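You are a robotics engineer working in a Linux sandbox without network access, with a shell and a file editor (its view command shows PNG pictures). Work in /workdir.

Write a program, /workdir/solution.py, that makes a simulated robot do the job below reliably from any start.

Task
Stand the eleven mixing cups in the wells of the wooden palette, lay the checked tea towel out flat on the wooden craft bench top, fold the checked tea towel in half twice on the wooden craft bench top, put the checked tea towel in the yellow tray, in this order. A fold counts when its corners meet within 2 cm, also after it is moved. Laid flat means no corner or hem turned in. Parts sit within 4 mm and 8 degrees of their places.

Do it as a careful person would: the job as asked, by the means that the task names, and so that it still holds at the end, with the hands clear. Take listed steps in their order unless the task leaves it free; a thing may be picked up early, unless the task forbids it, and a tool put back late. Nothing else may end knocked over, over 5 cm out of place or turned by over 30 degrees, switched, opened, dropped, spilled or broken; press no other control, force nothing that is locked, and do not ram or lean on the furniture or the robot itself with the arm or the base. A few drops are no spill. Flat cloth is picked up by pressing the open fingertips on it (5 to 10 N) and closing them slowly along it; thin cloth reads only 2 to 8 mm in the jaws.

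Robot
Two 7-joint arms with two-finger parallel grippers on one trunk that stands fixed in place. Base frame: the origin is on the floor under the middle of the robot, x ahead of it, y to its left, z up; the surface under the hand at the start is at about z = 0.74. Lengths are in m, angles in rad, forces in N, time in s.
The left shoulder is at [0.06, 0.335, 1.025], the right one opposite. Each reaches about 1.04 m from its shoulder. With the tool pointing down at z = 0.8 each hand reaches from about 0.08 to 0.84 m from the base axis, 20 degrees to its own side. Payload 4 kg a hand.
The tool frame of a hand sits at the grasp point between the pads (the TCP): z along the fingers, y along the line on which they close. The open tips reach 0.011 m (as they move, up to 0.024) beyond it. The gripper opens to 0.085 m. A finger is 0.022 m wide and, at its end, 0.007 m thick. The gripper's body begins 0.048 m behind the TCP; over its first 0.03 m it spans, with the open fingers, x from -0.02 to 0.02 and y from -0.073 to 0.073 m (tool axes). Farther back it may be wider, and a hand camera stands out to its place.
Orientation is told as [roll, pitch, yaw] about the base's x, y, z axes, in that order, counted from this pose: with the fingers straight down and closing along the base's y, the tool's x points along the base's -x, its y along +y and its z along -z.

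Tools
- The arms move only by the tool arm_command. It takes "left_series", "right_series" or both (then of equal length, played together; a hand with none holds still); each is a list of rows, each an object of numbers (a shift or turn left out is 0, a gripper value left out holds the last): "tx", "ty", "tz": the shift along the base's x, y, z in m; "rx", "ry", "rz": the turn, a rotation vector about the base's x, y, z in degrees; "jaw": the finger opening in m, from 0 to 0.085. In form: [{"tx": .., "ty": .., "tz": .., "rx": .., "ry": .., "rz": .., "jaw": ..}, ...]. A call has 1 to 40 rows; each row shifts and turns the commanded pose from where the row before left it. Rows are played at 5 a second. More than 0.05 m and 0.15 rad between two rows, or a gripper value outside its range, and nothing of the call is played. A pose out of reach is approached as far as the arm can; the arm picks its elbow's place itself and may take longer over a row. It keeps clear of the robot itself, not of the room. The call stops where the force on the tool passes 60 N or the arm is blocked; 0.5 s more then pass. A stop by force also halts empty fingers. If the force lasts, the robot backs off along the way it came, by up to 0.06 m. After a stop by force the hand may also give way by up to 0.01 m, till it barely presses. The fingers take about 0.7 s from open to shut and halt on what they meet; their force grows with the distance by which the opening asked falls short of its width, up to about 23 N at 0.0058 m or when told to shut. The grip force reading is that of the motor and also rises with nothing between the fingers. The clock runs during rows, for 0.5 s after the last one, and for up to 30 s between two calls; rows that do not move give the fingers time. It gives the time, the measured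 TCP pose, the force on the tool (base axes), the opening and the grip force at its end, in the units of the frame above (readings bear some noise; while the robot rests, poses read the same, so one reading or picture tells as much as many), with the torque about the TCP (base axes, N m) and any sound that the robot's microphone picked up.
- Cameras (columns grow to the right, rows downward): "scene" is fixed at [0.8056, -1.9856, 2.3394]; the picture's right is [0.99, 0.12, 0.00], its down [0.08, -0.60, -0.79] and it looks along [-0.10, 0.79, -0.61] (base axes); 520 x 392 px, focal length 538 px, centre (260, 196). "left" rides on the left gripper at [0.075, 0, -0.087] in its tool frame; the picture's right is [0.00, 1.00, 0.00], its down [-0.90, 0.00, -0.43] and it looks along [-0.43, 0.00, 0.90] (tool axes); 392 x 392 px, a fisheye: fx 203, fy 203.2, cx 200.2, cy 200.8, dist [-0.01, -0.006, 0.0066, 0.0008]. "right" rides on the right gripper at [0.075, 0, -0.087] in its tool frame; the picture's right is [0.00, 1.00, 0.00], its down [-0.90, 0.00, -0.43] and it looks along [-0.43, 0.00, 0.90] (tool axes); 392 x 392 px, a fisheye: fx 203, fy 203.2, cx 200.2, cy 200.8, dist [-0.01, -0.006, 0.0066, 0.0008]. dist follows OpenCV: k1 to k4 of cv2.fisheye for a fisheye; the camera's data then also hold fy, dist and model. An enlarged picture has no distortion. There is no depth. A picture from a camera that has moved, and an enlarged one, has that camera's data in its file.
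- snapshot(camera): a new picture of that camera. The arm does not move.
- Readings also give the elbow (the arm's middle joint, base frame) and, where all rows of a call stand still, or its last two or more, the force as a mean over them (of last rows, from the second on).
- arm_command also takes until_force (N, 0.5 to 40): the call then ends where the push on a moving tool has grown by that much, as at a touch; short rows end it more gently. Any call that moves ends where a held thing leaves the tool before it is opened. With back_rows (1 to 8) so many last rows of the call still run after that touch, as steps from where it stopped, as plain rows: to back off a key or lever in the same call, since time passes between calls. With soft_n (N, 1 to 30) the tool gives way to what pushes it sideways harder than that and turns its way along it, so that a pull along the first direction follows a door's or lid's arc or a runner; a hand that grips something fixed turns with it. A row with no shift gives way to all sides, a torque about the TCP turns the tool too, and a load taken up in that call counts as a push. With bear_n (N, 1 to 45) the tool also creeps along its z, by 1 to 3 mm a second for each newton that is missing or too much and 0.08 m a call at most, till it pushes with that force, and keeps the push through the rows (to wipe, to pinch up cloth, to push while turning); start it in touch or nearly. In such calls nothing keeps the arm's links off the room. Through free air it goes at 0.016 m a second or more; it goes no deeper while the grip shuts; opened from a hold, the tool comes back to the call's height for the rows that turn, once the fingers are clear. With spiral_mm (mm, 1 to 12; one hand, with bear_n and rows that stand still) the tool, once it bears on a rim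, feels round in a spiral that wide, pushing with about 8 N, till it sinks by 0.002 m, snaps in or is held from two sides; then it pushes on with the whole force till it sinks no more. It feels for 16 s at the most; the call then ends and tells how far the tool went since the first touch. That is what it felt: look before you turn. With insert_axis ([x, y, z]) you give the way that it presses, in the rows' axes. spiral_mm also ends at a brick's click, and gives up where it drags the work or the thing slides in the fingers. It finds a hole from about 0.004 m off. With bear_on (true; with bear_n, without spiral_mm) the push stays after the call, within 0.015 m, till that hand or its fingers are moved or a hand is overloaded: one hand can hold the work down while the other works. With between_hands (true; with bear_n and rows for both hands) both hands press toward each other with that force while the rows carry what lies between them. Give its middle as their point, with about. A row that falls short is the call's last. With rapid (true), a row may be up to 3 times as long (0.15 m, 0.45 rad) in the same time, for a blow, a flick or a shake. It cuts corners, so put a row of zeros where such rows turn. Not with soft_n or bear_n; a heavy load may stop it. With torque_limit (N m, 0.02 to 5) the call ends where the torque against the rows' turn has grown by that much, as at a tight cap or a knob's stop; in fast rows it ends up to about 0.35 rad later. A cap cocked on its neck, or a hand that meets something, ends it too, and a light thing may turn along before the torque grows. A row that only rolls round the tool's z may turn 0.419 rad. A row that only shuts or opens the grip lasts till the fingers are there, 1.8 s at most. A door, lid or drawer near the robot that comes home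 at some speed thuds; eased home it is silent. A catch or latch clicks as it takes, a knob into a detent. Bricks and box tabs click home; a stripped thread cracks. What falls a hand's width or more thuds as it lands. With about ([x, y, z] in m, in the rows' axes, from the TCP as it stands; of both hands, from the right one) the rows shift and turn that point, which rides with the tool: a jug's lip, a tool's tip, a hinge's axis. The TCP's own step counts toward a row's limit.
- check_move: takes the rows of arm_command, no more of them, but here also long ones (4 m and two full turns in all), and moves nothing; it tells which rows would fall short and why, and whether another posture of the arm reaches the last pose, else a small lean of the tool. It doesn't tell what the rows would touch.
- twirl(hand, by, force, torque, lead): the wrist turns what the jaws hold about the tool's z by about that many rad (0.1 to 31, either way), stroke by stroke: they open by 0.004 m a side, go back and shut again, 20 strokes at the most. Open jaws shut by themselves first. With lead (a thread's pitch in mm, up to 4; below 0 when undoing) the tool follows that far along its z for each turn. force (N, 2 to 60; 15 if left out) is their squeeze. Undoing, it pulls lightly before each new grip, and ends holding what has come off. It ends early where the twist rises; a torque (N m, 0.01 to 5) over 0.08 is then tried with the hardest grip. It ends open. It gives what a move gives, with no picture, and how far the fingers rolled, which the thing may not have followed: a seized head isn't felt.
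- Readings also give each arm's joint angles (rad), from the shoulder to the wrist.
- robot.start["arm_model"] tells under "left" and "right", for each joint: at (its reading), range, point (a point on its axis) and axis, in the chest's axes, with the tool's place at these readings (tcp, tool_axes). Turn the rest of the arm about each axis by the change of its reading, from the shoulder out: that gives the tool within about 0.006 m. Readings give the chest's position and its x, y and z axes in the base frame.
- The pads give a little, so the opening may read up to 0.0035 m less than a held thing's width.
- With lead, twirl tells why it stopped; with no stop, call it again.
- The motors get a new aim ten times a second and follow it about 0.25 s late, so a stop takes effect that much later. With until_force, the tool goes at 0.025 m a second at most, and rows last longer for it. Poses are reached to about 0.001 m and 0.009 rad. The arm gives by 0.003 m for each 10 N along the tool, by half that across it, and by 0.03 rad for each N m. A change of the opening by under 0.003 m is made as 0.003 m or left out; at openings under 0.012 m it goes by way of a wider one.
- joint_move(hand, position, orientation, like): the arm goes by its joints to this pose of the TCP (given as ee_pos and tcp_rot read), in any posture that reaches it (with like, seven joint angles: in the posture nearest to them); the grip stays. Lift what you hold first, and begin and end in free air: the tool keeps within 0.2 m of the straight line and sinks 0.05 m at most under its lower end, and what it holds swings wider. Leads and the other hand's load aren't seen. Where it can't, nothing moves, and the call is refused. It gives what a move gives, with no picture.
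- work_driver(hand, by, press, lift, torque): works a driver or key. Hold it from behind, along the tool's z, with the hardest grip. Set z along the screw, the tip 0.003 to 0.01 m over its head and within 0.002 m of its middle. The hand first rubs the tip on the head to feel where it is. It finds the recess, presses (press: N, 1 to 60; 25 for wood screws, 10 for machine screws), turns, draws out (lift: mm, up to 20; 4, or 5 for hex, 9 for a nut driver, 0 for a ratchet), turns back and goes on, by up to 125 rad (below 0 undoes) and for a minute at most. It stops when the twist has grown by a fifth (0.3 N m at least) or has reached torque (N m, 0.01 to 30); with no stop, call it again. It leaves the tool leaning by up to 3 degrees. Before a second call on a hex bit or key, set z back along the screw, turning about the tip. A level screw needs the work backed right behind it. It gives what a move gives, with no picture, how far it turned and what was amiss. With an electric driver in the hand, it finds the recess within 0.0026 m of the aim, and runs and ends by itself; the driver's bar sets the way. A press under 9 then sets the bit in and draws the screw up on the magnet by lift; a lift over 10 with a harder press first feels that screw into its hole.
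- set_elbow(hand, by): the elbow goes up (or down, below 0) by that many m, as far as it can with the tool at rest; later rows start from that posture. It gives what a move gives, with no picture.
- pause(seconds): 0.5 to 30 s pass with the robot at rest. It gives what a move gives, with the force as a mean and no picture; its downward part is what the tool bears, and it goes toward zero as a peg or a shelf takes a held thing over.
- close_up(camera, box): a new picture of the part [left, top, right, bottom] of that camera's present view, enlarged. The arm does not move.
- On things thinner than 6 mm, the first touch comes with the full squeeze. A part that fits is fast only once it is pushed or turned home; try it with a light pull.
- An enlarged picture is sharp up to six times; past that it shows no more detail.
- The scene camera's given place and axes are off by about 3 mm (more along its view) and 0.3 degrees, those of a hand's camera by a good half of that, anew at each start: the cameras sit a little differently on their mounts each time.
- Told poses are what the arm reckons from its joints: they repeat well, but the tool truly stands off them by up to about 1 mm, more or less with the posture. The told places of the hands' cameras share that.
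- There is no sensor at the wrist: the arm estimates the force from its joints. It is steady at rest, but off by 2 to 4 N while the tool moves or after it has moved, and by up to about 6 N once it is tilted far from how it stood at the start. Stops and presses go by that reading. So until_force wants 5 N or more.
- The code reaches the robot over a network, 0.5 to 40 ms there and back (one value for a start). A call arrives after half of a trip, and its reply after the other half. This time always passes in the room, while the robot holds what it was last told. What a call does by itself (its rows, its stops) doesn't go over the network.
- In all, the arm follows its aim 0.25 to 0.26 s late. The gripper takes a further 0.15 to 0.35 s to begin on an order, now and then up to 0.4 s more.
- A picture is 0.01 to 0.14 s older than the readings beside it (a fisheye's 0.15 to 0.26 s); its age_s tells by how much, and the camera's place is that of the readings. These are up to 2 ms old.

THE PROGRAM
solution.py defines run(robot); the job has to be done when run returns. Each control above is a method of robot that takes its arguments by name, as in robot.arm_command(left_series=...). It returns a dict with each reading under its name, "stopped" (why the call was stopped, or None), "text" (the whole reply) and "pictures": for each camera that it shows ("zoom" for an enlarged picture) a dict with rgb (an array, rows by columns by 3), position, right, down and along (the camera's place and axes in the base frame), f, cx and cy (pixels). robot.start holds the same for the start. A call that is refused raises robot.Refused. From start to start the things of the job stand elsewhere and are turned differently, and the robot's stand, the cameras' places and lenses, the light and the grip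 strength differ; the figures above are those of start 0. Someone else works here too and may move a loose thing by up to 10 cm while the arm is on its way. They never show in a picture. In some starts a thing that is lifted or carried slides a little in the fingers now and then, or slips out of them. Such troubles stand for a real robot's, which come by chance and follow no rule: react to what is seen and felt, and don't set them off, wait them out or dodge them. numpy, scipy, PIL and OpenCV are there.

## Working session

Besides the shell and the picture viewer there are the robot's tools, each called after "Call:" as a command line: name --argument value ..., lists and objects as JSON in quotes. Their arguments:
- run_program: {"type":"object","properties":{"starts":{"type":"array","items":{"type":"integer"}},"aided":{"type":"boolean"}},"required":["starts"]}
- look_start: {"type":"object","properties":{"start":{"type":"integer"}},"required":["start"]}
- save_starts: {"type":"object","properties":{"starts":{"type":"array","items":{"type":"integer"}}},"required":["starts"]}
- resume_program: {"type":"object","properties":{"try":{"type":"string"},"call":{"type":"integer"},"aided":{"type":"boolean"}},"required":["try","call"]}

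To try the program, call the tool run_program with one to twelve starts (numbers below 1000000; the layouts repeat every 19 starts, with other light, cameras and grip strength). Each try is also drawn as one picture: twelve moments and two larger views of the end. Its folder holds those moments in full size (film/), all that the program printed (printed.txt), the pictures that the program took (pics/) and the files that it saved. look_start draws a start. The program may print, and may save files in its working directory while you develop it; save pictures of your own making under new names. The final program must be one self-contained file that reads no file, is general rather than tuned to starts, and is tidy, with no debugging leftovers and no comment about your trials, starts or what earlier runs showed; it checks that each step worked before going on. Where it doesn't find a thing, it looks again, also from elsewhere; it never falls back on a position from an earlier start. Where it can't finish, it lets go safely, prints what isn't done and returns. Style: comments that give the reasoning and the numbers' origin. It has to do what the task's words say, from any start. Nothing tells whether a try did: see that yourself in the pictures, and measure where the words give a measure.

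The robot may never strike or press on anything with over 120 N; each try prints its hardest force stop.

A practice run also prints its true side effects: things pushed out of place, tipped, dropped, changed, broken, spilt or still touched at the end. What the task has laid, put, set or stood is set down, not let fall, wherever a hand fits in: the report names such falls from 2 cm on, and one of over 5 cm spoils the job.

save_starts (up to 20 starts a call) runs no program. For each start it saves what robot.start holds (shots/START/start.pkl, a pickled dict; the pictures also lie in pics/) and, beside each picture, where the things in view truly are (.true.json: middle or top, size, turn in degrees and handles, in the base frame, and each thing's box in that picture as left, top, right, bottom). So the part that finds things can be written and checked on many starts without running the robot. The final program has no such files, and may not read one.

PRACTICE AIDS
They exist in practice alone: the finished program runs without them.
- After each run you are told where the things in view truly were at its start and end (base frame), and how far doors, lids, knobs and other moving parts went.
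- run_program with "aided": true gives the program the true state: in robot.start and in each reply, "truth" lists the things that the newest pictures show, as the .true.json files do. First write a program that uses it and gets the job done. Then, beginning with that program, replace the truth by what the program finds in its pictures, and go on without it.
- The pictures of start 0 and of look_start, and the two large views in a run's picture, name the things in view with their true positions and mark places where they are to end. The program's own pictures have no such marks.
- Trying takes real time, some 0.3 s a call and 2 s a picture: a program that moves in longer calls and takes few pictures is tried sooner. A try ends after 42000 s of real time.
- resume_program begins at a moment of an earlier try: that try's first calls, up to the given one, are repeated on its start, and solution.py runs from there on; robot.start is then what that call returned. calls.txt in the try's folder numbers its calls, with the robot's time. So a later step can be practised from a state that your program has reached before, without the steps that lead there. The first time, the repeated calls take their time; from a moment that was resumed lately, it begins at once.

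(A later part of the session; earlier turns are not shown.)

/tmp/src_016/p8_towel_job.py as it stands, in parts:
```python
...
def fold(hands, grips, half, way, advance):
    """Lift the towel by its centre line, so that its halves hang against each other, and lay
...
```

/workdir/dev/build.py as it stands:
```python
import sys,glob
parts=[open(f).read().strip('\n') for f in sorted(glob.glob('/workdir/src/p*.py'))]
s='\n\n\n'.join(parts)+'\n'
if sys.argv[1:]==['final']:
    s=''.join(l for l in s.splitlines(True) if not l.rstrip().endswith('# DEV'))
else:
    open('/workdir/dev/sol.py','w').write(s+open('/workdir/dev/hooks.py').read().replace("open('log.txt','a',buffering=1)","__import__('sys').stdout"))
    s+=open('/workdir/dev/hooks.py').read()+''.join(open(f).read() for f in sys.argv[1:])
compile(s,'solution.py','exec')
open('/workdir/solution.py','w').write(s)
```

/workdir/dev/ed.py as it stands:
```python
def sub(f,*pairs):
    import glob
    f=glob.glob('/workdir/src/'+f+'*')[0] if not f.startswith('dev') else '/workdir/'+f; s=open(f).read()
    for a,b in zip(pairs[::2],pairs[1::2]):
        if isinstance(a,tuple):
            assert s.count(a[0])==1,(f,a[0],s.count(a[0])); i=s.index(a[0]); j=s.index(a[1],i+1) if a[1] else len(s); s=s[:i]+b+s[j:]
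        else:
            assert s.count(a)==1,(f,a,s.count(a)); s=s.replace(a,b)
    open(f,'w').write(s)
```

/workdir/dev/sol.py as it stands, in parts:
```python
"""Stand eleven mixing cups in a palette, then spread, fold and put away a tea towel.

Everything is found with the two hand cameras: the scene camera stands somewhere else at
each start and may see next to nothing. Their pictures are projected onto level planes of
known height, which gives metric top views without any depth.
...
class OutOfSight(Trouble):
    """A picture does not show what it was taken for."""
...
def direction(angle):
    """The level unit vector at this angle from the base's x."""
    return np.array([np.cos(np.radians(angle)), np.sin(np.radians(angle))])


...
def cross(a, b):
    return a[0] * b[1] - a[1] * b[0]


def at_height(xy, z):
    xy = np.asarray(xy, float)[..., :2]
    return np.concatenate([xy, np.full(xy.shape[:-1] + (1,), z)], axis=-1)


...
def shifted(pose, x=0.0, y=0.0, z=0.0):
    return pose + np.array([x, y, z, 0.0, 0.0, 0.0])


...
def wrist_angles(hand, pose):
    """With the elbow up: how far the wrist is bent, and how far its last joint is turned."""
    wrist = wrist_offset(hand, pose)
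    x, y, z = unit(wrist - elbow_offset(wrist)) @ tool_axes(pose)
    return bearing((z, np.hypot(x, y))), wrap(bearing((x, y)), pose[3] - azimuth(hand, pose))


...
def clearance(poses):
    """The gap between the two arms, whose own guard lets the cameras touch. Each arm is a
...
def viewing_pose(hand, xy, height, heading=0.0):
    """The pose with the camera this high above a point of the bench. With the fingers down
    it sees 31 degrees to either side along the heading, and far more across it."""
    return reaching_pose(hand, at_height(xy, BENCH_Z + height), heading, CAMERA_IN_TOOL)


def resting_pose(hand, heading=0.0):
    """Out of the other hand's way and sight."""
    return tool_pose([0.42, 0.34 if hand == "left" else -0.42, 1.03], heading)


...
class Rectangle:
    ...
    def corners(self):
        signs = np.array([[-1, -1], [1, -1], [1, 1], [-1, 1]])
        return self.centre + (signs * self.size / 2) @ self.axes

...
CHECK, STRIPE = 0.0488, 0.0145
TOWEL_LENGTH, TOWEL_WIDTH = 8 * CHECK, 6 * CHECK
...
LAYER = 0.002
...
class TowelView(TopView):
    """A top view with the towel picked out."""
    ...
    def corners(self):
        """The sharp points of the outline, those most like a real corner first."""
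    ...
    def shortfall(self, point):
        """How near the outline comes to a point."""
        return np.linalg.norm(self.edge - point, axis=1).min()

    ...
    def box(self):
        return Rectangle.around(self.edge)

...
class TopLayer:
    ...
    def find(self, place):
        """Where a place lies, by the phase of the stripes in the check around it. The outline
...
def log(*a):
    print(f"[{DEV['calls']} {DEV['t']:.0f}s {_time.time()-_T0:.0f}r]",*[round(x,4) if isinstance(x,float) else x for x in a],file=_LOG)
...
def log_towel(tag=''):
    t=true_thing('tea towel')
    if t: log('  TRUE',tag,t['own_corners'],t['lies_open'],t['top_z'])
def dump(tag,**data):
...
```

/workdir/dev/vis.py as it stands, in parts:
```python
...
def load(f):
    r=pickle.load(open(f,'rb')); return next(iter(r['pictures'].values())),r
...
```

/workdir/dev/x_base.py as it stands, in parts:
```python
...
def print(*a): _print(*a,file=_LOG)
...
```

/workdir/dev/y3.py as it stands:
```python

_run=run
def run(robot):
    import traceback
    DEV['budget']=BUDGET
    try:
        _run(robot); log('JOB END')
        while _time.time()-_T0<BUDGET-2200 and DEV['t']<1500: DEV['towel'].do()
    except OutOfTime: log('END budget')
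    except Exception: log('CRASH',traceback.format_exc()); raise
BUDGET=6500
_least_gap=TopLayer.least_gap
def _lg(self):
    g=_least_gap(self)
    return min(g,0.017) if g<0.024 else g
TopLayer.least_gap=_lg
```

```bash
cd /workdir && python3 - <<'E'
import sys; sys.path.insert(0,'dev')
from ed import sub
sub('p6',
'cloth_level + 0.16 - self.yellowness','cloth_level + 0.145 - self.yellowness',
'''    def match_pattern(self, guess''','''    def tip_height(self, corner, other):
        """How high a corner's tip stands, by its parallax between this view and another."""
        reaches, slants = [], []
        for view in self, other:
            offsets = view.edge - corner.point
            offsets = offsets[np.linalg.norm(offsets, axis=1) < 0.03]
            if len(offsets) < 3:
                raise OutOfSight("a corner of the towel does not show")
            reaches.append(np.sort(offsets @ -corner.inward)[-3:].mean())
            slants.append((view.eye[:2] - corner.point) @ corner.inward / (view.eye[2] - view.z))
        return np.diff(reaches).item() / np.diff(slants).item()

    def match_pattern(self, guess''',
('    def outline(self):\n        """That of all','    def fills_its_size'),
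'''    @cached_property
    def frame(self):
        """The affine map that best takes places to points: its two axes, and its origin."""
        places = np.array(list(itertools.product(
            *(np.linspace(0.04, side - 0.04, round(side / CHECK)) for side in self.size))))
        return np.linalg.lstsq(at_height(places, 1), [self.find(place) for place in places], rcond=None)[0]

    @property
    def shear(self):
        """How far the weave is pulled out of square. Folded about a short line of the pattern,
        the towel's lower half ends that much to the left of the upper one, as seen from the fold."""
        along, across, _ = self.frame
        return -TOWEL_LENGTH * along @ across * np.sign(cross(along, across))

    def outline(self):
        """That of all layers, as places on this one."""
        return (self.view.edge - self.frame[2]) @ np.linalg.inv(self.frame[:2])

    def least_gap(self):
        """How near the four corners of the once folded towel can come in the second fold. A
        lower layer that lies askew or is longer shows in the outline."""
        u, v = self.outline().T
        by_hem = (u > 0.005) & (u < 0.04)
        sides = [np.median(v[by_hem & (side * (v - TOWEL_WIDTH / 2) > 0)]) for side in (-1, 1)]
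        skew = sum(sides) - TOWEL_WIDTH
        longer = max(-np.median(u[(np.abs(v - across) < 0.02) & (u < 0.1)])
                     for across in (0.035, TOWEL_WIDTH - 0.035))
        log('  strip longer', round(longer * 1000, 1), 'skew', round(skew * 1000, 1))  # DEV
        return np.hypot(longer, max(abs(skew), abs(skew - INNER_GAIN)))

    def corner_gap(self):
        """How far apart the four corners of the twice folded towel lie. The longer layers show
        in the outline. The lowest one may be shorter and hidden, but its corner is the mirror
        image of the top one in the second fold."""
        outline = self.outline()
        u, v = outline.T
        # A corner ends 1 to 2 mm short of where its hems would meet.
        top, longest = 0.0015 + np.array([(0, 0), (u[v < 0.04].min(), v[u < 0.04].min())])
        jutting = outline[np.argmin(outline @ direction([22, 45, 68]), axis=0)]
        on_fold = (v > 0.75 * self.size[1]) & (u > 0.015) & (u < 0.15)
        slope, width = np.polyfit(u[on_fold], v[on_fold], 1)
        mirrored = slope * TOWEL_WIDTH, 2 * width - TOWEL_WIDTH + 0.007  # the loop takes that up
        lowest = np.clip(mirrored, longest, (max(u.max() - self.size[0], longest[0]), np.inf))
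        points = np.vstack([at_height(top, 3 * LAYER), at_height(jutting, 1.5 * LAYER), at_height(lowest, 0)])
        log('  layers', (points[:, :2] * 1000).round().tolist())  # DEV
        return np.linalg.norm(points[:, None] - points, axis=-1).max()

''',
'REAL_MISFIT = 0.21\n','REAL_MISFIT = 0.21\nINNER_GAIN = 0.01  # in the second fold the outer layer goes that much further round\n',
)
E
cp dev/sol.py /tmp/sol_old.py; python3 dev/build.py dev/y3.py; cat > dev/t_thr.py <<'E'
import sys,pickle,glob,importlib.util; sys.path.insert(0,'/workdir/dev')
import numpy as np, sol as so
sp=importlib.util.spec_from_file_location('old','/tmp/sol_old.py'); old=importlib.util.module_from_spec(sp); sys.modules['old']=old; sp.loader.exec_module(old)
so.log=old.log=lambda *a:None
for f in sorted(glob.glob('/workdir/runs/074_start*/d*_towel.pkl')):
    D=pickle.load(open(f,'rb')); t=next((t for t in D['truth'] if 'tea towel' in t['name']),None)
    if not t or t['lies_open']<0.9: continue
    s=f[14:26]+f[27:31]+' open %.2f z'%t['lies_open']+str([round(1000*c[2]-741) for c in t['own_corners']])
    for m in (old,so):
        v=m.TowelView(D['pictures'],D['low'],D['high'],D['edge_x'])
        P=np.array([c.point for c in v.outer_corners]); sides=np.sort(np.linalg.norm(np.roll(P,-1,0)-P,axis=1))
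        s+=' | %.3f m%.2f sf%.1f sh%.1f'%(v.share,max(c.misfit for c in v.outer_corners),1000*max(v.shortfall(c.point) for c in v.outer_corners),1000*np.max(np.repeat([so.TOWEL_WIDTH,so.TOWEL_LENGTH],2)-sides))
    print(s)
E
cd /tmp && python3 /workdir/dev/t_thr.py
```

```text
074_start703d054 open 1.00 z[1, 0, 0, 0] | 1.021 m0.11 sf3.8 sh-1.9 | 1.018 m0.11 sf4.4 sh-1.5
074_start703d096 open 0.96 z[2, 0, 1, 11] | 0.994 m0.17 sf7.1 sh6.1 | 0.991 m0.18 sf7.1 sh6.6
074_start703d097 open 0.97 z[2, 0, 1, 7] | 1.010 m0.17 sf4.3 sh3.4 | 1.007 m0.15 sf4.2 sh3.7
074_start703d101 open 0.98 z[6, 0, 0, 11] | 1.012 m0.13 sf4.3 sh1.7 | 1.009 m0.13 sf4.1 sh2.0
074_start704d058 open 0.94 z[0, 0, 2, 0] | 0.970 m0.36 sf3.0 sh45.7 | 0.967 m0.36 sf2.8 sh44.9
074_start704d060 open 0.98 z[0, 0, 0, 0] | 1.013 m0.32 sf2.8 sh26.3 | 1.010 m0.32 sf3.1 sh27.4
074_start704d061 open 1.00 z[0, 0, 0, 0] | 1.011 m0.31 sf3.5 sh23.3 | 1.008 m0.31 sf3.2 sh24.5
074_start704d064 open 0.90 z[5, 11, 0, 1] | 0.888 m0.48 sf1.7 sh48.5 | 0.886 m0.48 sf2.4 sh48.5
074_start704d065 open 0.97 z[8, 12, 0, 1] | 1.008 m0.20 sf4.9 sh6.1 | 1.005 m0.20 sf4.7 sh6.4
074_start704d066 open 0.97 z[8, 9, 0, 1] | 1.009 m0.20 sf2.5 sh5.5 | 1.005 m0.20 sf2.9 sh5.7
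074_start704d067 open 0.98 z[8, 9, 0, 1] | 1.007 m0.19 sf2.6 sh5.7 | 1.004 m0.20 sf2.9 sh6.1
074_start704d068 open 0.98 z[8, 9, 0, 1] | 1.012 m0.19 sf2.7 sh0.9 | 1.009 m0.19 sf2.8 sh1.3
074_start704d082 open 0.97 z[1, 0, 0, 5] | 0.987 m0.21 sf3.2 sh7.4 | 0.984 m0.21 sf3.0 sh7.6
074_start704d083 open 0.99 z[2, 0, 0, 5] | 1.006 m0.11 sf3.5 sh1.9 | 1.003 m0.11 sf3.3 sh2.3
074_start704d084 open 0.99 z[0, 0, 0, 4] | 1.012 m0.12 sf3.5 sh-0.9 | 1.009 m0.12 sf3.8 sh-0.3
074_start704d120 open 0.99 z[3, 0, 9, 0] | 1.005 m0.21 sf2.8 sh8.2 | 1.002 m0.21 sf2.7 sh8.9
074_start704d121 open 0.98 z[2, 0, 10, 0] | 1.004 m0.23 sf2.6 sh12.1 | 1.001 m0.23 sf2.7 sh12.5
074_start704d125 open 0.98 z[7, 3, 2, 10] | 1.011 m0.13 sf3.5 sh3.1 | 1.008 m0.13 sf3.3 sh3.7
074_start704d134 open 0.99 z[6, 12, 0, 11] | 1.014 m0.17 sf3.8 sh3.4 | 1.010 m0.18 sf4.2 sh3.9
074_start705d072 open 0.95 z[0, 0, 0, 0] | 0.978 m0.42 sf3.3 sh29.7 | 0.975 m0.43 sf2.9 sh28.9
074_start705d074 open 0.97 z[1, 0, 0, 0] | 0.990 m0.34 sf2.9 sh25.3 | 0.986 m0.34 sf2.8 sh25.4
074_start705d075 open 0.98 z[1, 0, 0, 0] | 0.994 m0.36 sf1.9 sh24.4 | 0.991 m0.36 sf2.3 sh24.5
074_start705d077 open 1.00 z[0, 2, 0, 0] | 1.010 m0.42 sf4.5 sh28.5 | 1.007 m0.41 sf4.3 sh29.4
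074_start705d078 open 0.98 z[0, 0, 0, 0] | 1.012 m0.36 sf3.6 sh25.7 | 1.009 m0.37 sf3.6 sh25.9
074_start705d079 open 0.91 z[0, 0, 0, 0] | 0.925 m0.49 sf3.4 sh32.3 | 0.922 m0.49 sf3.5 sh32.5
074_start705d080 open 1.00 z[1, 0, 0, 0] | 1.021 m0.19 sf4.2 sh-1.4 | 1.018 m0.19 sf4.1 sh-1.2
074_start706d068 open 0.98 z[4, 0, 4, 5] | 1.004 m0.45 sf2.7 sh27.8 | 1.001 m0.45 sf3.5 sh27.9
074_start706d070 open 0.97 z[5, 0, 10, 11] | 0.998 m0.20 sf3.6 sh5.9 | 0.995 m0.21 sf3.3 sh6.3
074_start706d071 open 0.97 z[4, 0, 7, 11] | 0.997 m0.20 sf2.7 sh4.2 | 0.994 m0.20 sf2.8 sh4.6
074_start706d075 open 0.98 z[0, 14, 1, 0] | 1.002 m0.17 sf3.5 sh7.3 | 0.999 m0.17 sf3.3 sh7.9
074_start706d091 open 0.93 z[1, 0, 0, 0] | 0.956 m0.37 sf6.5 sh33.5 | 0.951 m0.37 sf6.2 sh33.9
074_start706d092 open 0.90 z[0, 13, 0, 0] | 0.902 m0.45 sf3.2 sh35.6 | 0.900 m0.45 sf3.0 sh35.7
074_start706d093 open 0.98 z[1, 13, 0, 1] | 1.005 m0.29 sf5.5 sh15.1 | 1.003 m0.29 sf5.9 sh14.3
074_start706d094 open 0.98 z[1, 13, 0, 3] | 1.006 m0.29 sf3.0 sh15.1 | 1.003 m0.29 sf3.4 sh14.4
074_start706d095 open 0.98 z[1, 13, 0, 3] | 1.005 m0.17 sf3.4 sh292.8 | 1.002 m0.18 sf3.3 sh292.8
074_start706d099 open 0.98 z[11, 0, 4, 4] | 1.003 m0.26 sf3.0 sh7.4 | 0.999 m0.26 sf3.4 sh7.9
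074_start706d100 open 0.98 z[11, 0, 4, 4] | 1.000 m0.25 sf3.1 sh7.1 | 0.997 m0.25 sf3.0 sh7.4
074_start706d104 open 0.98 z[2, 13, 0, 1] | 1.002 m0.18 sf4.1 sh5.1 | 0.999 m0.19 sf3.9 sh5.5
074_start707d079 open 0.96 z[1, 8, 0, 11] | 0.987 m0.16 sf3.0 sh7.9 | 0.984 m0.16 sf2.8 sh8.2
074_start707d109 open 0.95 z[4, 13, 0, 18] | 0.987 m0.23 sf2.8 sh12.1 | 0.984 m0.23 sf2.5 sh12.2
074_start707d111 open 0.96 z[5, 13, 0, 11] | 0.998 m0.24 sf4.1 sh16.6 | 0.995 m0.24 sf4.8 sh15.8
074_start707d112 open 0.96 z[5, 13, 0, 11] | 1.001 m0.30 sf4.8 sh16.2 | 0.998 m0.30 sf4.7 sh16.1
074_start707d113 open 0.96 z[5, 13, 0, 11] | 1.005 m0.30 sf2.6 sh13.0 | 1.002 m0.30 sf3.1 sh13.3
074_start707d115 open 0.96 z[5, 13, 0, 9] | 1.002 m0.21 sf5.7 sh7.0 | 0.999 m0.21 sf3.3 sh14.4
074_start707d116 open 0.99 z[5, 14, 0, 9] | 1.008 m0.20 sf3.9 sh5.2 | 1.004 m0.20 sf3.8 sh5.7
074_start707d117 open 0.97 z[5, 14, 0, 11] | 1.009 m0.19 sf6.0 sh7.2 | 1.006 m0.20 sf6.2 sh7.5
074_start707d118 open 0.97 z[5, 14, 0, 11] | 1.009 m0.20 sf6.1 sh7.4 | 1.005 m0.19 sf5.8 sh7.7
074_start707d119 open 0.98 z[5, 14, 0, 11] | 1.011 m0.14 sf3.2 sh6.1 | 1.008 m0.15 sf3.5 sh6.6
074_start707d120 open 0.98 z[5, 14, 0, 11] | 1.011 m0.14 sf3.1 sh6.3 | 1.008 m0.15 sf2.8 sh6.7
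074_start707d121 open 0.98 z[5, 14, 0, 11] | 1.010 m0.14 sf3.2 sh6.3 | 1.007 m0.15 sf3.4 sh6.5
074_start707d122 open 0.98 z[5, 14, 0, 11] | 1.010 m0.14 sf3.4 sh6.0 | 1.008 m0.15 sf3.6 sh6.4
074_start707d123 open 0.98 z[5, 14, 0, 11] | 1.011 m0.14 sf3.2 sh6.2 | 1.007 m0.15 sf3.3 sh6.5
074_start707d124 open 0.98 z[5, 14, 0, 11] | 1.010 m0.14 sf3.4 sh6.1 | 1.007 m0.15 sf3.6 sh6.4
074_start707d125 open 0.98 z[5, 14, 0, 11] | 1.011 m0.15 sf2.9 sh6.1 | 1.008 m0.15 sf3.0 sh6.5
074_start707d126 open 0.98 z[5, 14, 0, 11] | 1.010 m0.14 sf3.5 sh6.2 | 1.007 m0.15 sf3.3 sh6.5
074_start708d052 open 0.94 z[5, 10, 0, 0] | 0.959 m0.23 sf3.8 sh25.7 | 0.956 m0.23 sf4.1 sh26.0
074_start708d054 open 0.96 z[5, 5, 3, 0] | 0.994 m0.16 sf2.6 sh5.5 | 0.991 m0.16 sf2.8 sh5.6
074_start708d068 open 0.95 z[0, 0, 0, 12] | 0.976 m0.29 sf2.6 sh10.5 | 0.972 m0.29 sf2.9 sh11.2
074_start708d069 open 0.96 z[0, 0, 0, 12] | 0.986 m0.18 sf4.9 sh2.4 | 0.983 m0.18 sf5.3 sh2.7
074_start708d070 open 0.96 z[0, 0, 0, 12] | 0.985 m0.15 sf3.3 sh1.3 | 0.983 m0.15 sf3.7 sh1.8
074_start708d071 open 0.96 z[0, 0, 0, 12] | 0.980 m0.14 sf3.6 sh4.2 | 0.977 m0.14 sf3.4 sh4.6
074_start708d080 open 0.96 z[0, 0, 0, 12] | 0.986 m0.45 sf3.5 sh35.1 | 0.983 m0.45 sf3.4 sh35.3
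074_start708d081 open 0.97 z[0, 0, 0, 12] | 0.993 m0.43 sf7.2 sh35.2 | 0.990 m0.43 sf7.2 sh36.2
074_start708d082 open 0.97 z[0, 0, 0, 10] | 0.992 m0.43 sf2.9 sh34.3 | 0.989 m0.44 sf3.4 sh35.3
074_start708d084 open 0.98 z[0, 0, 0, 16] | 0.997 m0.13 sf3.0 sh3.5 | 0.994 m0.13 sf3.2 sh4.0
074_start709d075 open 0.98 z[0, 0, 0, 0] | 1.002 m0.10 sf2.5 sh4.8 | 0.999 m0.10 sf2.5 sh5.3
074_start710d063 open 0.96 z[6, 0, 0, 1] | 0.987 m0.30 sf2.8 sh28.8 | 0.985 m0.30 sf2.6 sh29.1
074_start710d064 open 0.97 z[5, 0, 0, 1] | 0.992 m0.37 sf2.7 sh24.2 | 0.990 m0.37 sf3.2 sh24.3
074_start710d065 open 0.90 z[4, 0, 0, 0] | 0.927 m0.38 sf2.1 sh54.1 | 0.924 m0.38 sf1.9 sh54.5
074_start710d066 open 0.99 z[4, 0, 0, 0] | 1.014 m0.13 sf2.6 sh4.0 | 1.010 m0.13 sf2.6 sh4.3
074_start710d079 open 0.98 z[0, 0, 10, 0] | 1.007 m0.17 sf3.3 sh2.7 | 1.004 m0.17 sf3.0 sh3.1
074_start710d094 open 0.95 z[0, 3, 0, 3] | 0.977 m0.19 sf3.8 sh8.0 | 0.974 m0.20 sf4.2 sh8.3
074_start710d095 open 0.97 z[0, 2, 0, 2] | 0.983 m0.18 sf3.9 sh4.1 | 0.980 m0.18 sf3.8 sh4.4
074_start710d096 open 0.95 z[0, 3, 0, 2] | 0.977 m0.18 sf3.7 sh5.9 | 0.973 m0.18 sf4.3 sh6.2
074_start710d099 open 0.90 z[2, 3, 0, 4] | 0.921 m0.22 sf2.2 sh37.4 | 0.918 m0.22 sf2.0 sh37.9
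074_start710d100 open 0.97 z[0, 5, 0, 3] | 0.998 m0.13 sf2.7 sh5.4 | 0.995 m0.14 sf2.3 sh5.6
074_start711d054 open 0.90 z[0, 0, 0, -35] | 0.879 m0.53 sf2.5 sh110.0 | 0.877 m0.56 sf2.6 sh110.2
074_start711d055 open 1.00 z[0, 0, 0, 1] | 1.010 m0.14 sf3.1 sh0.7 | 1.006 m0.14 sf3.3 sh1.1
074_start711d079 open 0.96 z[0, 0, 6, 13] | 0.977 m0.20 sf4.9 sh7.5 | 0.974 m0.20 sf4.8 sh7.8
074_start711d080 open 0.96 z[0, 0, 6, 13] | 0.979 m0.20 sf4.6 sh5.4 | 0.975 m0.20 sf4.6 sh5.7
074_start711d081 open 0.97 z[0, 0, 5, 13] | 0.981 m0.20 sf4.8 sh3.2 | 0.977 m0.20 sf4.7 sh3.5
074_start711d083 open 0.98 z[0, 0, 2, 11] | 1.007 m0.15 sf4.7 sh292.8 | 1.003 m0.14 sf4.7 sh292.8
074_start711d084 open 0.98 z[0, 0, 2, 11] | 1.005 m0.15 sf3.7 sh292.8 | 1.001 m0.14 sf3.5 sh292.8
074_start711d085 open 0.99 z[0, 0, 1, 11] | 1.012 m0.10 sf3.7 sh292.8 | 1.008 m0.15 sf3.7 sh292.8
074_start711d089 open 0.99 z[7, 13, 2, 0] | 1.021 m0.13 sf5.3 sh-2.2 | 1.017 m0.12 sf5.2 sh-1.7
074_start711d090 open 0.99 z[7, 9, 2, 0] | 1.025 m0.11 sf2.6 sh-3.1 | 1.021 m0.11 sf2.9 sh-2.7
074_start712d056 open 0.91 z[0, 0, 2, 9] | 0.929 m0.35 sf8.3 sh18.2 | 0.925 m0.34 sf8.4 sh18.2
074_start712d058 open 1.00 z[0, 0, 7, 10] | 1.002 m0.18 sf7.6 sh2.6 | 0.999 m0.17 sf7.5 sh2.8
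074_start712d059 open 1.00 z[0, 0, 7, 8] | 1.003 m0.17 sf2.9 sh2.5 | 1.000 m0.17 sf2.7 sh2.7
074_start712d077 open 0.98 z[0, 1, 7, 9] | 1.000 m0.13 sf3.2 sh3.0 | 0.997 m0.13 sf3.0 sh3.3
074_start712d098 open 0.98 z[3, 0, 2, 9] | 0.998 m0.19 sf4.1 sh2.3 | 0.995 m0.19 sf4.0 sh2.6
074_start712d099 open 0.98 z[1, 0, 3, 9] | 1.004 m0.19 sf3.9 sh0.4 | 1.001 m0.20 sf4.7 sh0.9
074_start712d101 open 0.98 z[0, 0, 0, 9] | 1.007 m0.39 sf4.1 sh21.7 | 1.004 m0.40 sf3.9 sh22.0
074_start712d102 open 0.97 z[0, 0, 0, 9] | 1.008 m0.40 sf4.6 sh20.2 | 1.003 m0.40 sf4.7 sh22.6
074_start712d103 open 0.97 z[0, 0, 0, 9] | 1.008 m0.39 sf4.2 sh19.1 | 1.004 m0.39 sf4.5 sh21.7
074_start712d107 open 0.98 z[9, 12, 5, 0] | 1.011 m0.12 sf4.4 sh5.3 | 1.008 m0.13 sf4.5 sh5.7
074_start713d056 open 0.93 z[0, 0, 0, 0] | 0.952 m0.21 sf4.1 sh14.6 | 0.949 m0.21 sf3.8 sh15.0
074_start713d058 open 0.98 z[0, 0, 0, 0] | 1.008 m0.14 sf3.5 sh5.8 | 1.004 m0.13 sf3.3 sh6.2
074_start713d091 open 0.99 z[0, 1, 0, 1] | 1.011 m0.08 sf2.6 sh1.0 | 1.008 m0.09 sf3.2 sh1.6
074_start713d117 open 0.92 z[0, 8, 0, 0] | 0.939 m0.50 sf5.7 sh28.8 | 0.937 m0.49 sf5.4 sh29.9
074_start713d118 open 0.98 z[0, 2, 0, 0] | 1.003 m0.22 sf5.4 sh8.1 | 1.000 m0.22 sf5.1 sh8.2
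074_start713d119 open 0.98 z[0, 2, 0, 0] | 1.002 m0.22 sf4.6 sh8.6 | 1.000 m0.22 sf5.2 sh8.0
074_start713d120 open 0.98 z[0, 2, 0, 0] | 1.005 m0.20 sf5.6 sh3.5 | 1.002 m0.20 sf5.9 sh3.7
074_start713d122 open 0.98 z[0, 2, 0, 0] | 1.004 m0.22 sf4.4 sh8.2 | 1.001 m0.22 sf4.2 sh8.9
074_start713d123 open 0.98 z[0, 1, 0, 0] | 1.013 m0.14 sf4.4 sh0.8 | 1.010 m0.14 sf4.9 sh1.1
074_start713d124 open 0.99 z[0, 4, 0, 0] | 1.013 m0.15 sf4.4 sh2.3 | 1.009 m0.15 sf4.3 sh2.8
074_start714d057 open 0.91 z[0, 0, 11, 0] | 0.936 m0.34 sf2.4 sh32.0 | 0.932 m0.34 sf2.7 sh32.0
074_start714d058 open 0.99 z[0, 0, 8, 1] | 1.010 m0.12 sf3.7 sh3.5 | 1.007 m0.12 sf3.4 sh4.1
```

```bash
cd /workdir && python3 - <<'E'
import sys,pickle,glob; sys.path.insert(0,'dev')
import numpy as np, sol as so, cv2
so.log=lambda *a:None
ims=[]
for s,n in ((711,83),(711,85),(706,95)):
    D=pickle.load(open(f'runs/074_start{s}/d{n:03d}_towel.pkl','rb')); v=so.TowelView(D['pictures'],D['low'],D['high'],D['edge_x'])
    print([(c.point.round(3),round(c.misfit,2)) for c in v.corners], v.box.corners.round(3).tolist(), v.cut_off.sum(), D['edge_x'], D['low'],D['high'],v.eye)
    ims.append(cv2.imread(glob.glob(f'runs/074_start{s}/v{n:03d}_*')[0]))
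H=max(i.shape[0] for i in ims); cv2.imwrite('view/m.jpg',np.hstack([np.pad(i,((0,H-i.shape[0]),(0,4),(0,0))) for i in ims]))
E
```

```text
[(array([ 0.686, -0.31 ]), 0.09), (array([ 0.396, -0.304]), 0.12), (array([0.688, 0.086]), 0.14)] [[0.396, 0.088], [0.396, -0.31], [0.692, -0.31], [0.692, 0.088]] 36 0.3462408070678129 [ 0.3672 -0.3351] [0.7152 0.1139] [ 0.5728 -0.1754  1.1666]
[(array([ 0.746, -0.307]), 0.09), (array([ 0.455, -0.31 ]), 0.1), (array([0.451, 0.082]), 0.15)] [[0.45, 0.087], [0.454, -0.311], [0.75, -0.308], [0.746, 0.09]] 26 0.3462408070678129 [ 0.4232 -0.3369] [0.7722 0.1181] [ 0.5936 -0.1735  1.1667]
[(array([0.461, 0.149]), 0.1), (array([ 0.455, -0.245]), 0.11), (array([0.748, 0.15 ]), 0.18)] [[0.746, -0.25], [0.75, 0.149], [0.457, 0.152], [0.453, -0.247]] 0 0.3463693940839696 [ 0.4264 -0.2749] [0.7744 0.1781] [ 0.5654 -0.0223  1.1694]
```

View /workdir/view/m.jpg

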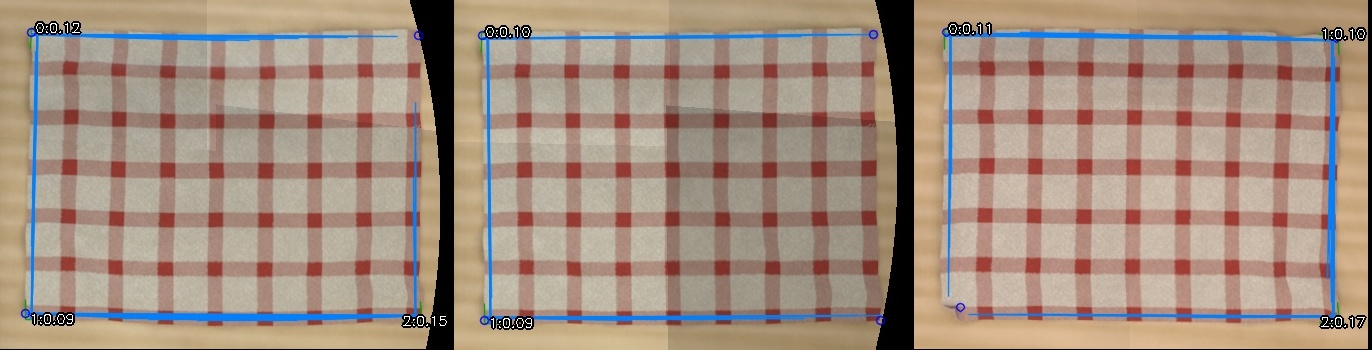

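```bash
cd /workdir && python3 - <<'E'
import sys; sys.path.insert(0,'dev')
import numpy as np, sol as so
for p in [(0.385,0.185),(0.385,0.235),(0.385,0.265),(0.68,0.185),(0.68,0.265),(0.36,0.2),(0.75,0.2),(0.385,-0.2),(0.68,-0.2)]:
    P=so.viewing_pose('right',p,0.25,90)
    print(p,P.round(2),[round(so.clearance({'right':P,'left':so.resting_pose('left',h)}),3) for h in(-90,0,90)], round(so.clearance({'right':P,'left':so.shifted(so.resting_pose('left',-90),y=0.05,z=0.05)}),3), np.round(so.wrist_angles('right',P)))
E
grep -h "would meet\|other arm" runs/074*/log.txt | cut -c1-200 | head
```

```text
(0.385, 0.185) [ 0.38  0.11  0.9  90.    0.   -0.  ] [0.094, 0.109, 0.109] 0.143 [64. 36.]
(0.385, 0.235) [ 0.38  0.16  0.9  90.    0.   -0.  ] [0.045, 0.065, 0.065] 0.094 [70. 33.]
(0.385, 0.265) [ 0.38  0.19  0.9  90.    0.   -0.  ] [0.017, 0.041, 0.041] 0.064 [73. 32.]
(0.68, 0.185) [  0.71   0.13   0.89  90.    12.85 -15.32] [0.216, 0.217, 0.236] 0.254 [65. 55.]
(0.68, 0.265) [  0.72   0.23   0.89  90.    20.86 -21.56] [0.163, 0.167, 0.199] 0.2 [57. 51.]
(0.36, 0.2) [ 0.36  0.12  0.9  90.    0.   -0.  ] [0.086, 0.102, 0.102] 0.133 [64. 33.]
(0.75, 0.2) [  0.8    0.16   0.89  90.    21.45 -27.66] [0.239, 0.252, 0.28] 0.282 [52. 58.]
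(0.385, -0.2) [ 0.38 -0.28  0.9  90.    0.   -0.  ] [0.442, 0.481, 0.481] 0.503 [46. 80.]
(0.68, -0.2) [ 0.68 -0.28  0.9  90.    0.   -0.  ] [0.501, 0.526, 0.537] 0.553 [74. 84.]
[309 392s 491r]   !! check_move  left hand would fall short: row 2, 3 (row 2: the arm would meet the other arm; short by 0.167 m and 0.279 rad; no clear posture reaches the last pose from here; it doe
[606 822s 2622r]   !! check_move  left hand would fall short: row 2, 3 (row 2: the arm would meet the other arm; short by 0.049 m and 0.105 rad; another posture of the arm reaches the last pose)
[856 1163s 3729r]   !! arm_command  right hand out of reach, approached as far as the arm can: row 8 (row 8: the arm would meet the other arm; short by 0.077 m and 0.087 rad)
[856 1163s 3729r] TROUBLE right hand out of reach, approached as far as the arm can: row 8 (row 8: the arm would meet the other arm; short by 0.077 m and 0.087 rad)
[869 1177s 3745r]   !! arm_command  right hand out of reach, approached as far as the arm can: row 8 (row 8: the arm would meet the other arm; short by 0.077 m and 0.087 rad)
[869 1177s 3745r] TROUBLE right hand out of reach, approached as far as the arm can: row 8 (row 8: the arm would meet the other arm; short by 0.077 m and 0.087 rad)
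[275 304s 347r]   !! check_move  left hand would fall short: row 2, 3 (row 2: the arm would meet the other arm; short by 0.152 m and 0.07 rad; no clear posture reaches the last pose from here; it does
[338 418s 887r]   !! check_move  left hand would fall short: row 2 (row 2: the arm would meet the other arm; short by 0.014 m and 0.035 rad; another posture of the arm reaches the last pose)
[339 418s 887r]   !! check_move  left hand would fall short: row 2 (row 2: the arm would meet the other arm; short by 0.014 m and 0.035 rad; another posture of the arm reaches the last pose)
[615 777s 2200r]   !! arm_command  right hand out of reach, approached as far as the arm can: row 9 (row 9: the arm would meet the other arm; short by 0.064 m and 0.087 rad)
```

```bash
cd /workdir && grep -B7 -A3 "TROUBLE right hand out of reach" runs/074*/log.txt | cut -c10-230 | head -60
```

```text
start704/log.txt-[843 1149s 3713r] yellow tray Rectangle(centre=array([0.5438, 0.3601]), angle=0.0, size=(0.26699993896484375, 0.21749996948242187))
start704/log.txt-[847 1156s 3720r]   ELBOW y 0.42
start704/log.txt-[853 1158s 3724r] look [([0.45, 0.283], 1, 0.1), ([0.639, 0.446], 1, 0.14), ([0.438, 0.432], 0, 0.14), ([0.644, 0.295], 2, 0.3)] hems [4.0, 4.0, 3.0, 3.0, 3.0, 3.0]
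start704/log.txt-[853 1158s 3724r]   TRUE  [[0.649, 0.303, 0.751], [0.643, 0.295, 0.758], [0.652, 0.304, 0.746], [0.649, 0.302, 0.745]] 0.26 0.764
start704/log.txt-[853 1158s 3724r] == unravel 0
start704/log.txt-[853 1158s 3724r]   VARIANT tipw 0.055
start704/log.txt-[856 1163s 3729r]   !! arm_command  right hand out of reach, approached as far as the arm can: row 8 (row 8: the arm would meet the other arm; short by 0.077 m and 0.087 rad)
start704/log.txt:[856 1163s 3729r] TROUBLE right hand out of reach, approached as far as the arm can: row 8 (row 8: the arm would meet the other arm; short by 0.077 m and 0.087 rad)
start704/log.txt-[866 1171s 3739r] look [([0.45, 0.283], 1, 0.1), ([0.639, 0.446], 1, 0.13), ([0.437, 0.432], 0, 0.14), ([0.644, 0.295], 2, 0.3)] hems [4.0, 4.0, 3.0, 3.0, 3.0, 3.0]
start704/log.txt-[866 1171s 3739r]   TRUE  [[0.649, 0.303, 0.751], [0.643, 0.295, 0.758], [0.652, 0.304, 0.746], [0.649, 0.302, 0.745]] 0.26 0.764
start704/log.txt-[866 1171s 3739r] == unravel 1
start704/log.txt-[869 1177s 3745r]   !! arm_command  right hand out of reach, approached as far as the arm can: row 8 (row 8: the arm would meet the other arm; short by 0.077 m and 0.087 rad)
start704/log.txt:[869 1177s 3745r] TROUBLE right hand out of reach, approached as far as the arm can: row 8 (row 8: the arm would meet the other arm; short by 0.077 m and 0.087 rad)
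start704/log.txt-[879 1185s 3756r] look [([0.45, 0.283], 1, 0.1), ([0.438, 0.432], 0, 0.14), ([0.639, 0.446], 1, 0.14), ([0.644, 0.295], 2, 0.3)] hems [4.0, 4.0, 3.0, 3.0, 3.0, 3.0]
start704/log.txt-[879 1185s 3756r]   TRUE  [[0.649, 0.303, 0.751], [0.643, 0.295, 0.758], [0.652, 0.304, 0.746], [0.649, 0.302, 0.745]] 0.26 0.764
start704/log.txt-[879 1185s 3756r] == unravel 2

start705/log.txt-[602 763s 2183r] yellow tray Rectangle(centre=array([0.5195, 0.3586]), angle=0.0, size=(0.264, 0.2145))
start705/log.txt-[606 769s 2190r]   ELBOW y 0.41
start705/log.txt-[612 770s 2194r] look [([0.416, 0.287], 1, 0.09), ([0.615, 0.436], 1, 0.11), ([0.415, 0.437], 2, 0.13), ([0.618, 0.287], 0, 0.17)] hems [3.0, 4.0, 4.0, 3.0, 4.0, 3.0, 4.0, 3.0]
start705/log.txt-[612 770s 2194r]   TRUE  [[0.618, 0.292, 0.747], [0.617, 0.296, 0.745], [0.617, 0.292, 0.75], [0.611, 0.286, 0.75]] 0.26 0.763
start705/log.txt-[612 770s 2194r] == unravel 0
start705/log.txt-[612 770s 2194r]   VARIANT tipw 0.04
start705/log.txt-[615 777s 2200r]   !! arm_command  right hand out of reach, approached as far as the arm can: row 9 (row 9: the arm would meet the other arm; short by 0.064 m and 0.087 rad)
start705/log.txt:[615 777s 2200r] TROUBLE right hand out of reach, approached as far as the arm can: row 9 (row 9: the arm would meet the other arm; short by 0.064 m and 0.087 rad)
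start705/log.txt-[625 784s 2213r] look [([0.416, 0.287], 1, 0.09), ([0.615, 0.436], 1, 0.11), ([0.415, 0.437], 2, 0.13), ([0.618, 0.287], 0, 0.17)] hems [3.0, 4.0, 4.0, 3.0, 4.0, 3.0, 4.0, 3.0]
start705/log.txt-[625 784s 2213r]   TRUE  [[0.618, 0.292, 0.747], [0.617, 0.296, 0.745], [0.617, 0.292, 0.75], [0.611, 0.286, 0.75]] 0.26 0.763
start705/log.txt-[625 784s 2213r] == unravel 1
start705/log.txt-[628 790s 2219r]   !! arm_command  right hand out of reach, approached as far as the arm can: row 9 (row 9: the arm would meet the other arm; short by 0.063 m and 0.087 rad)
start705/log.txt:[628 790s 2219r] TROUBLE right hand out of reach, approached as far as the arm can: row 9 (row 9: the arm would meet the other arm; short by 0.063 m and 0.087 rad)
start705/log.txt-[638 797s 2231r] look [([0.416, 0.287], 1, 0.09), ([0.615, 0.436], 1, 0.11), ([0.415, 0.438], 2, 0.13), ([0.618, 0.287], 0, 0.16)] hems [3.0, 4.0, 4.0, 3.0, 4.0, 3.0, 4.0, 3.0]
start705/log.txt-[638 797s 2231r]   TRUE  [[0.618, 0.292, 0.747], [0.617, 0.296, 0.745], [0.617, 0.292, 0.75], [0.611, 0.286, 0.75]] 0.26 0.763
start705/log.txt-[638 797s 2231r] == unravel 2

start714/log.txt-[551 733s 2067r] follow tray [-0.0012 -0.0018 -0.0333]
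start714/log.txt-[560 746s 2102r] yellow tray Rectangle(centre=array([0.506 , 0.3571]), angle=0.0, size=(0.26550003051757814, 0.2145))
start714/log.txt-[570 754s 2114r] look [([0.415, 0.276], 1, 0.16), ([0.403, 0.424], 0, 0.18), ([0.601, 0.436], 1, 0.22), ([0.606, 0.285], 2, 0.34)] hems [4.0, 3.0, 3.0]
start714/log.txt-[570 754s 2114r]   TRUE  [[0.612, 0.297, 0.751], [0.606, 0.283, 0.75], [0.609, 0.29, 0.747], [0.608, 0.289, 0.745]] 0.27 0.763
start714/log.txt-[570 754s 2114r] == unravel 0
start714/log.txt-[570 754s 2114r]   VARIANT tipw 0.055
start714/log.txt-[573 764s 2124r]   !! arm_command  right hand out of reach, approached as far as the arm can: row 8 (row 8: the arm would meet the other arm; short by 0.07 m and 0.087 rad)
start714/log.txt:[573 764s 2124r] TROUBLE right hand out of reach, approached as far as the arm can: row 8 (row 8: the arm would meet the other arm; short by 0.07 m and 0.087 rad)
start714/log.txt-[573 764s 2124r]   elbow right [ 0.1086 -0.054  -0.0497]
start714/log.txt-[577 769s 2130r]   elbow right [ 0.0931 -0.1107 -0.0617]
start714/log.txt-[585 775s 2140r] look [([0.415, 0.276], 1, 0.16), ([0.403, 0.424], 0, 0.18), ([0.602, 0.436], 1, 0.22), ([0.607, 0.285], 2, 0.34)] hems [4.0, 3.0, 3.0]
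start714/log.txt-[585 775s 2140r]   TRUE  [[0.612, 0.297, 0.751], [0.606, 0.283, 0.75], [0.609, 0.29, 0.747], [0.608, 0.289, 0.745]] 0.27 0.763
start714/log.txt-[585 775s 2140r] == unravel 1
start714/log.txt-[588 781s 2146r]   !! arm_command  right hand out of reach, approached as far as the arm can: row 8 (row 8: the arm would meet the other arm; short by 0.082 m and 0.105 rad)
start714/log.txt:[588 781s 2146r] TROUBLE right hand out of reach, approached as far as the arm can: row 8 (row 8: the arm would meet the other arm; short by 0.082 m and 0.105 rad)
start714/log.txt-[598 789s 2158r] look [([0.415, 0.276], 1, 0.16), ([0.403, 0.424], 0, 0.18), ([0.601, 0.436], 1, 0.22), ([0.607, 0.285], 2, 0.34)] hems [4.0, 3.0, 3.0]
start714/log.txt-[598 789s 2158r]   TRUE  [[0.612, 0.297, 0.751], [0.606, 0.283, 0.75], [0.609, 0.29, 0.747], [0.608, 0.289, 0.745]] 0.27 0.763
start714/log.txt-[598 789s 2158r] == unravel 2
start714/log.txt-[601 795s 2165r]   !! arm_command  right hand out of reach, approached as far as the arm can: row 8 (row 8: the arm would meet the other arm; short by 0.082 m and 0.105 rad)
start714/log.txt:[601 795s 2165r] TROUBLE right hand out of reach, approached as far as the arm can: row 8 (row 8: the arm would meet the other arm; short by 0.082 m and 0.105 rad)
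start714/log.txt-[611 802s 2177r] look [([0.415, 0.276], 1, 0.16), ([0.403, 0.424], 0, 0.18), ([0.601, 0.437], 1, 0.22), ([0.607, 0.285], 2, 0.34)] hems [4.0, 3.0, 3.0]
start714/log.txt-[611 802s 2177r]   TRUE  [[0.612, 0.297, 0.751], [0.606, 0.283, 0.75], [0.609, 0.29, 0.747], [0.608, 0.289, 0.745]] 0.27 0.763
start714/log.txt-[611 802s 2177r] == unravel 3
```

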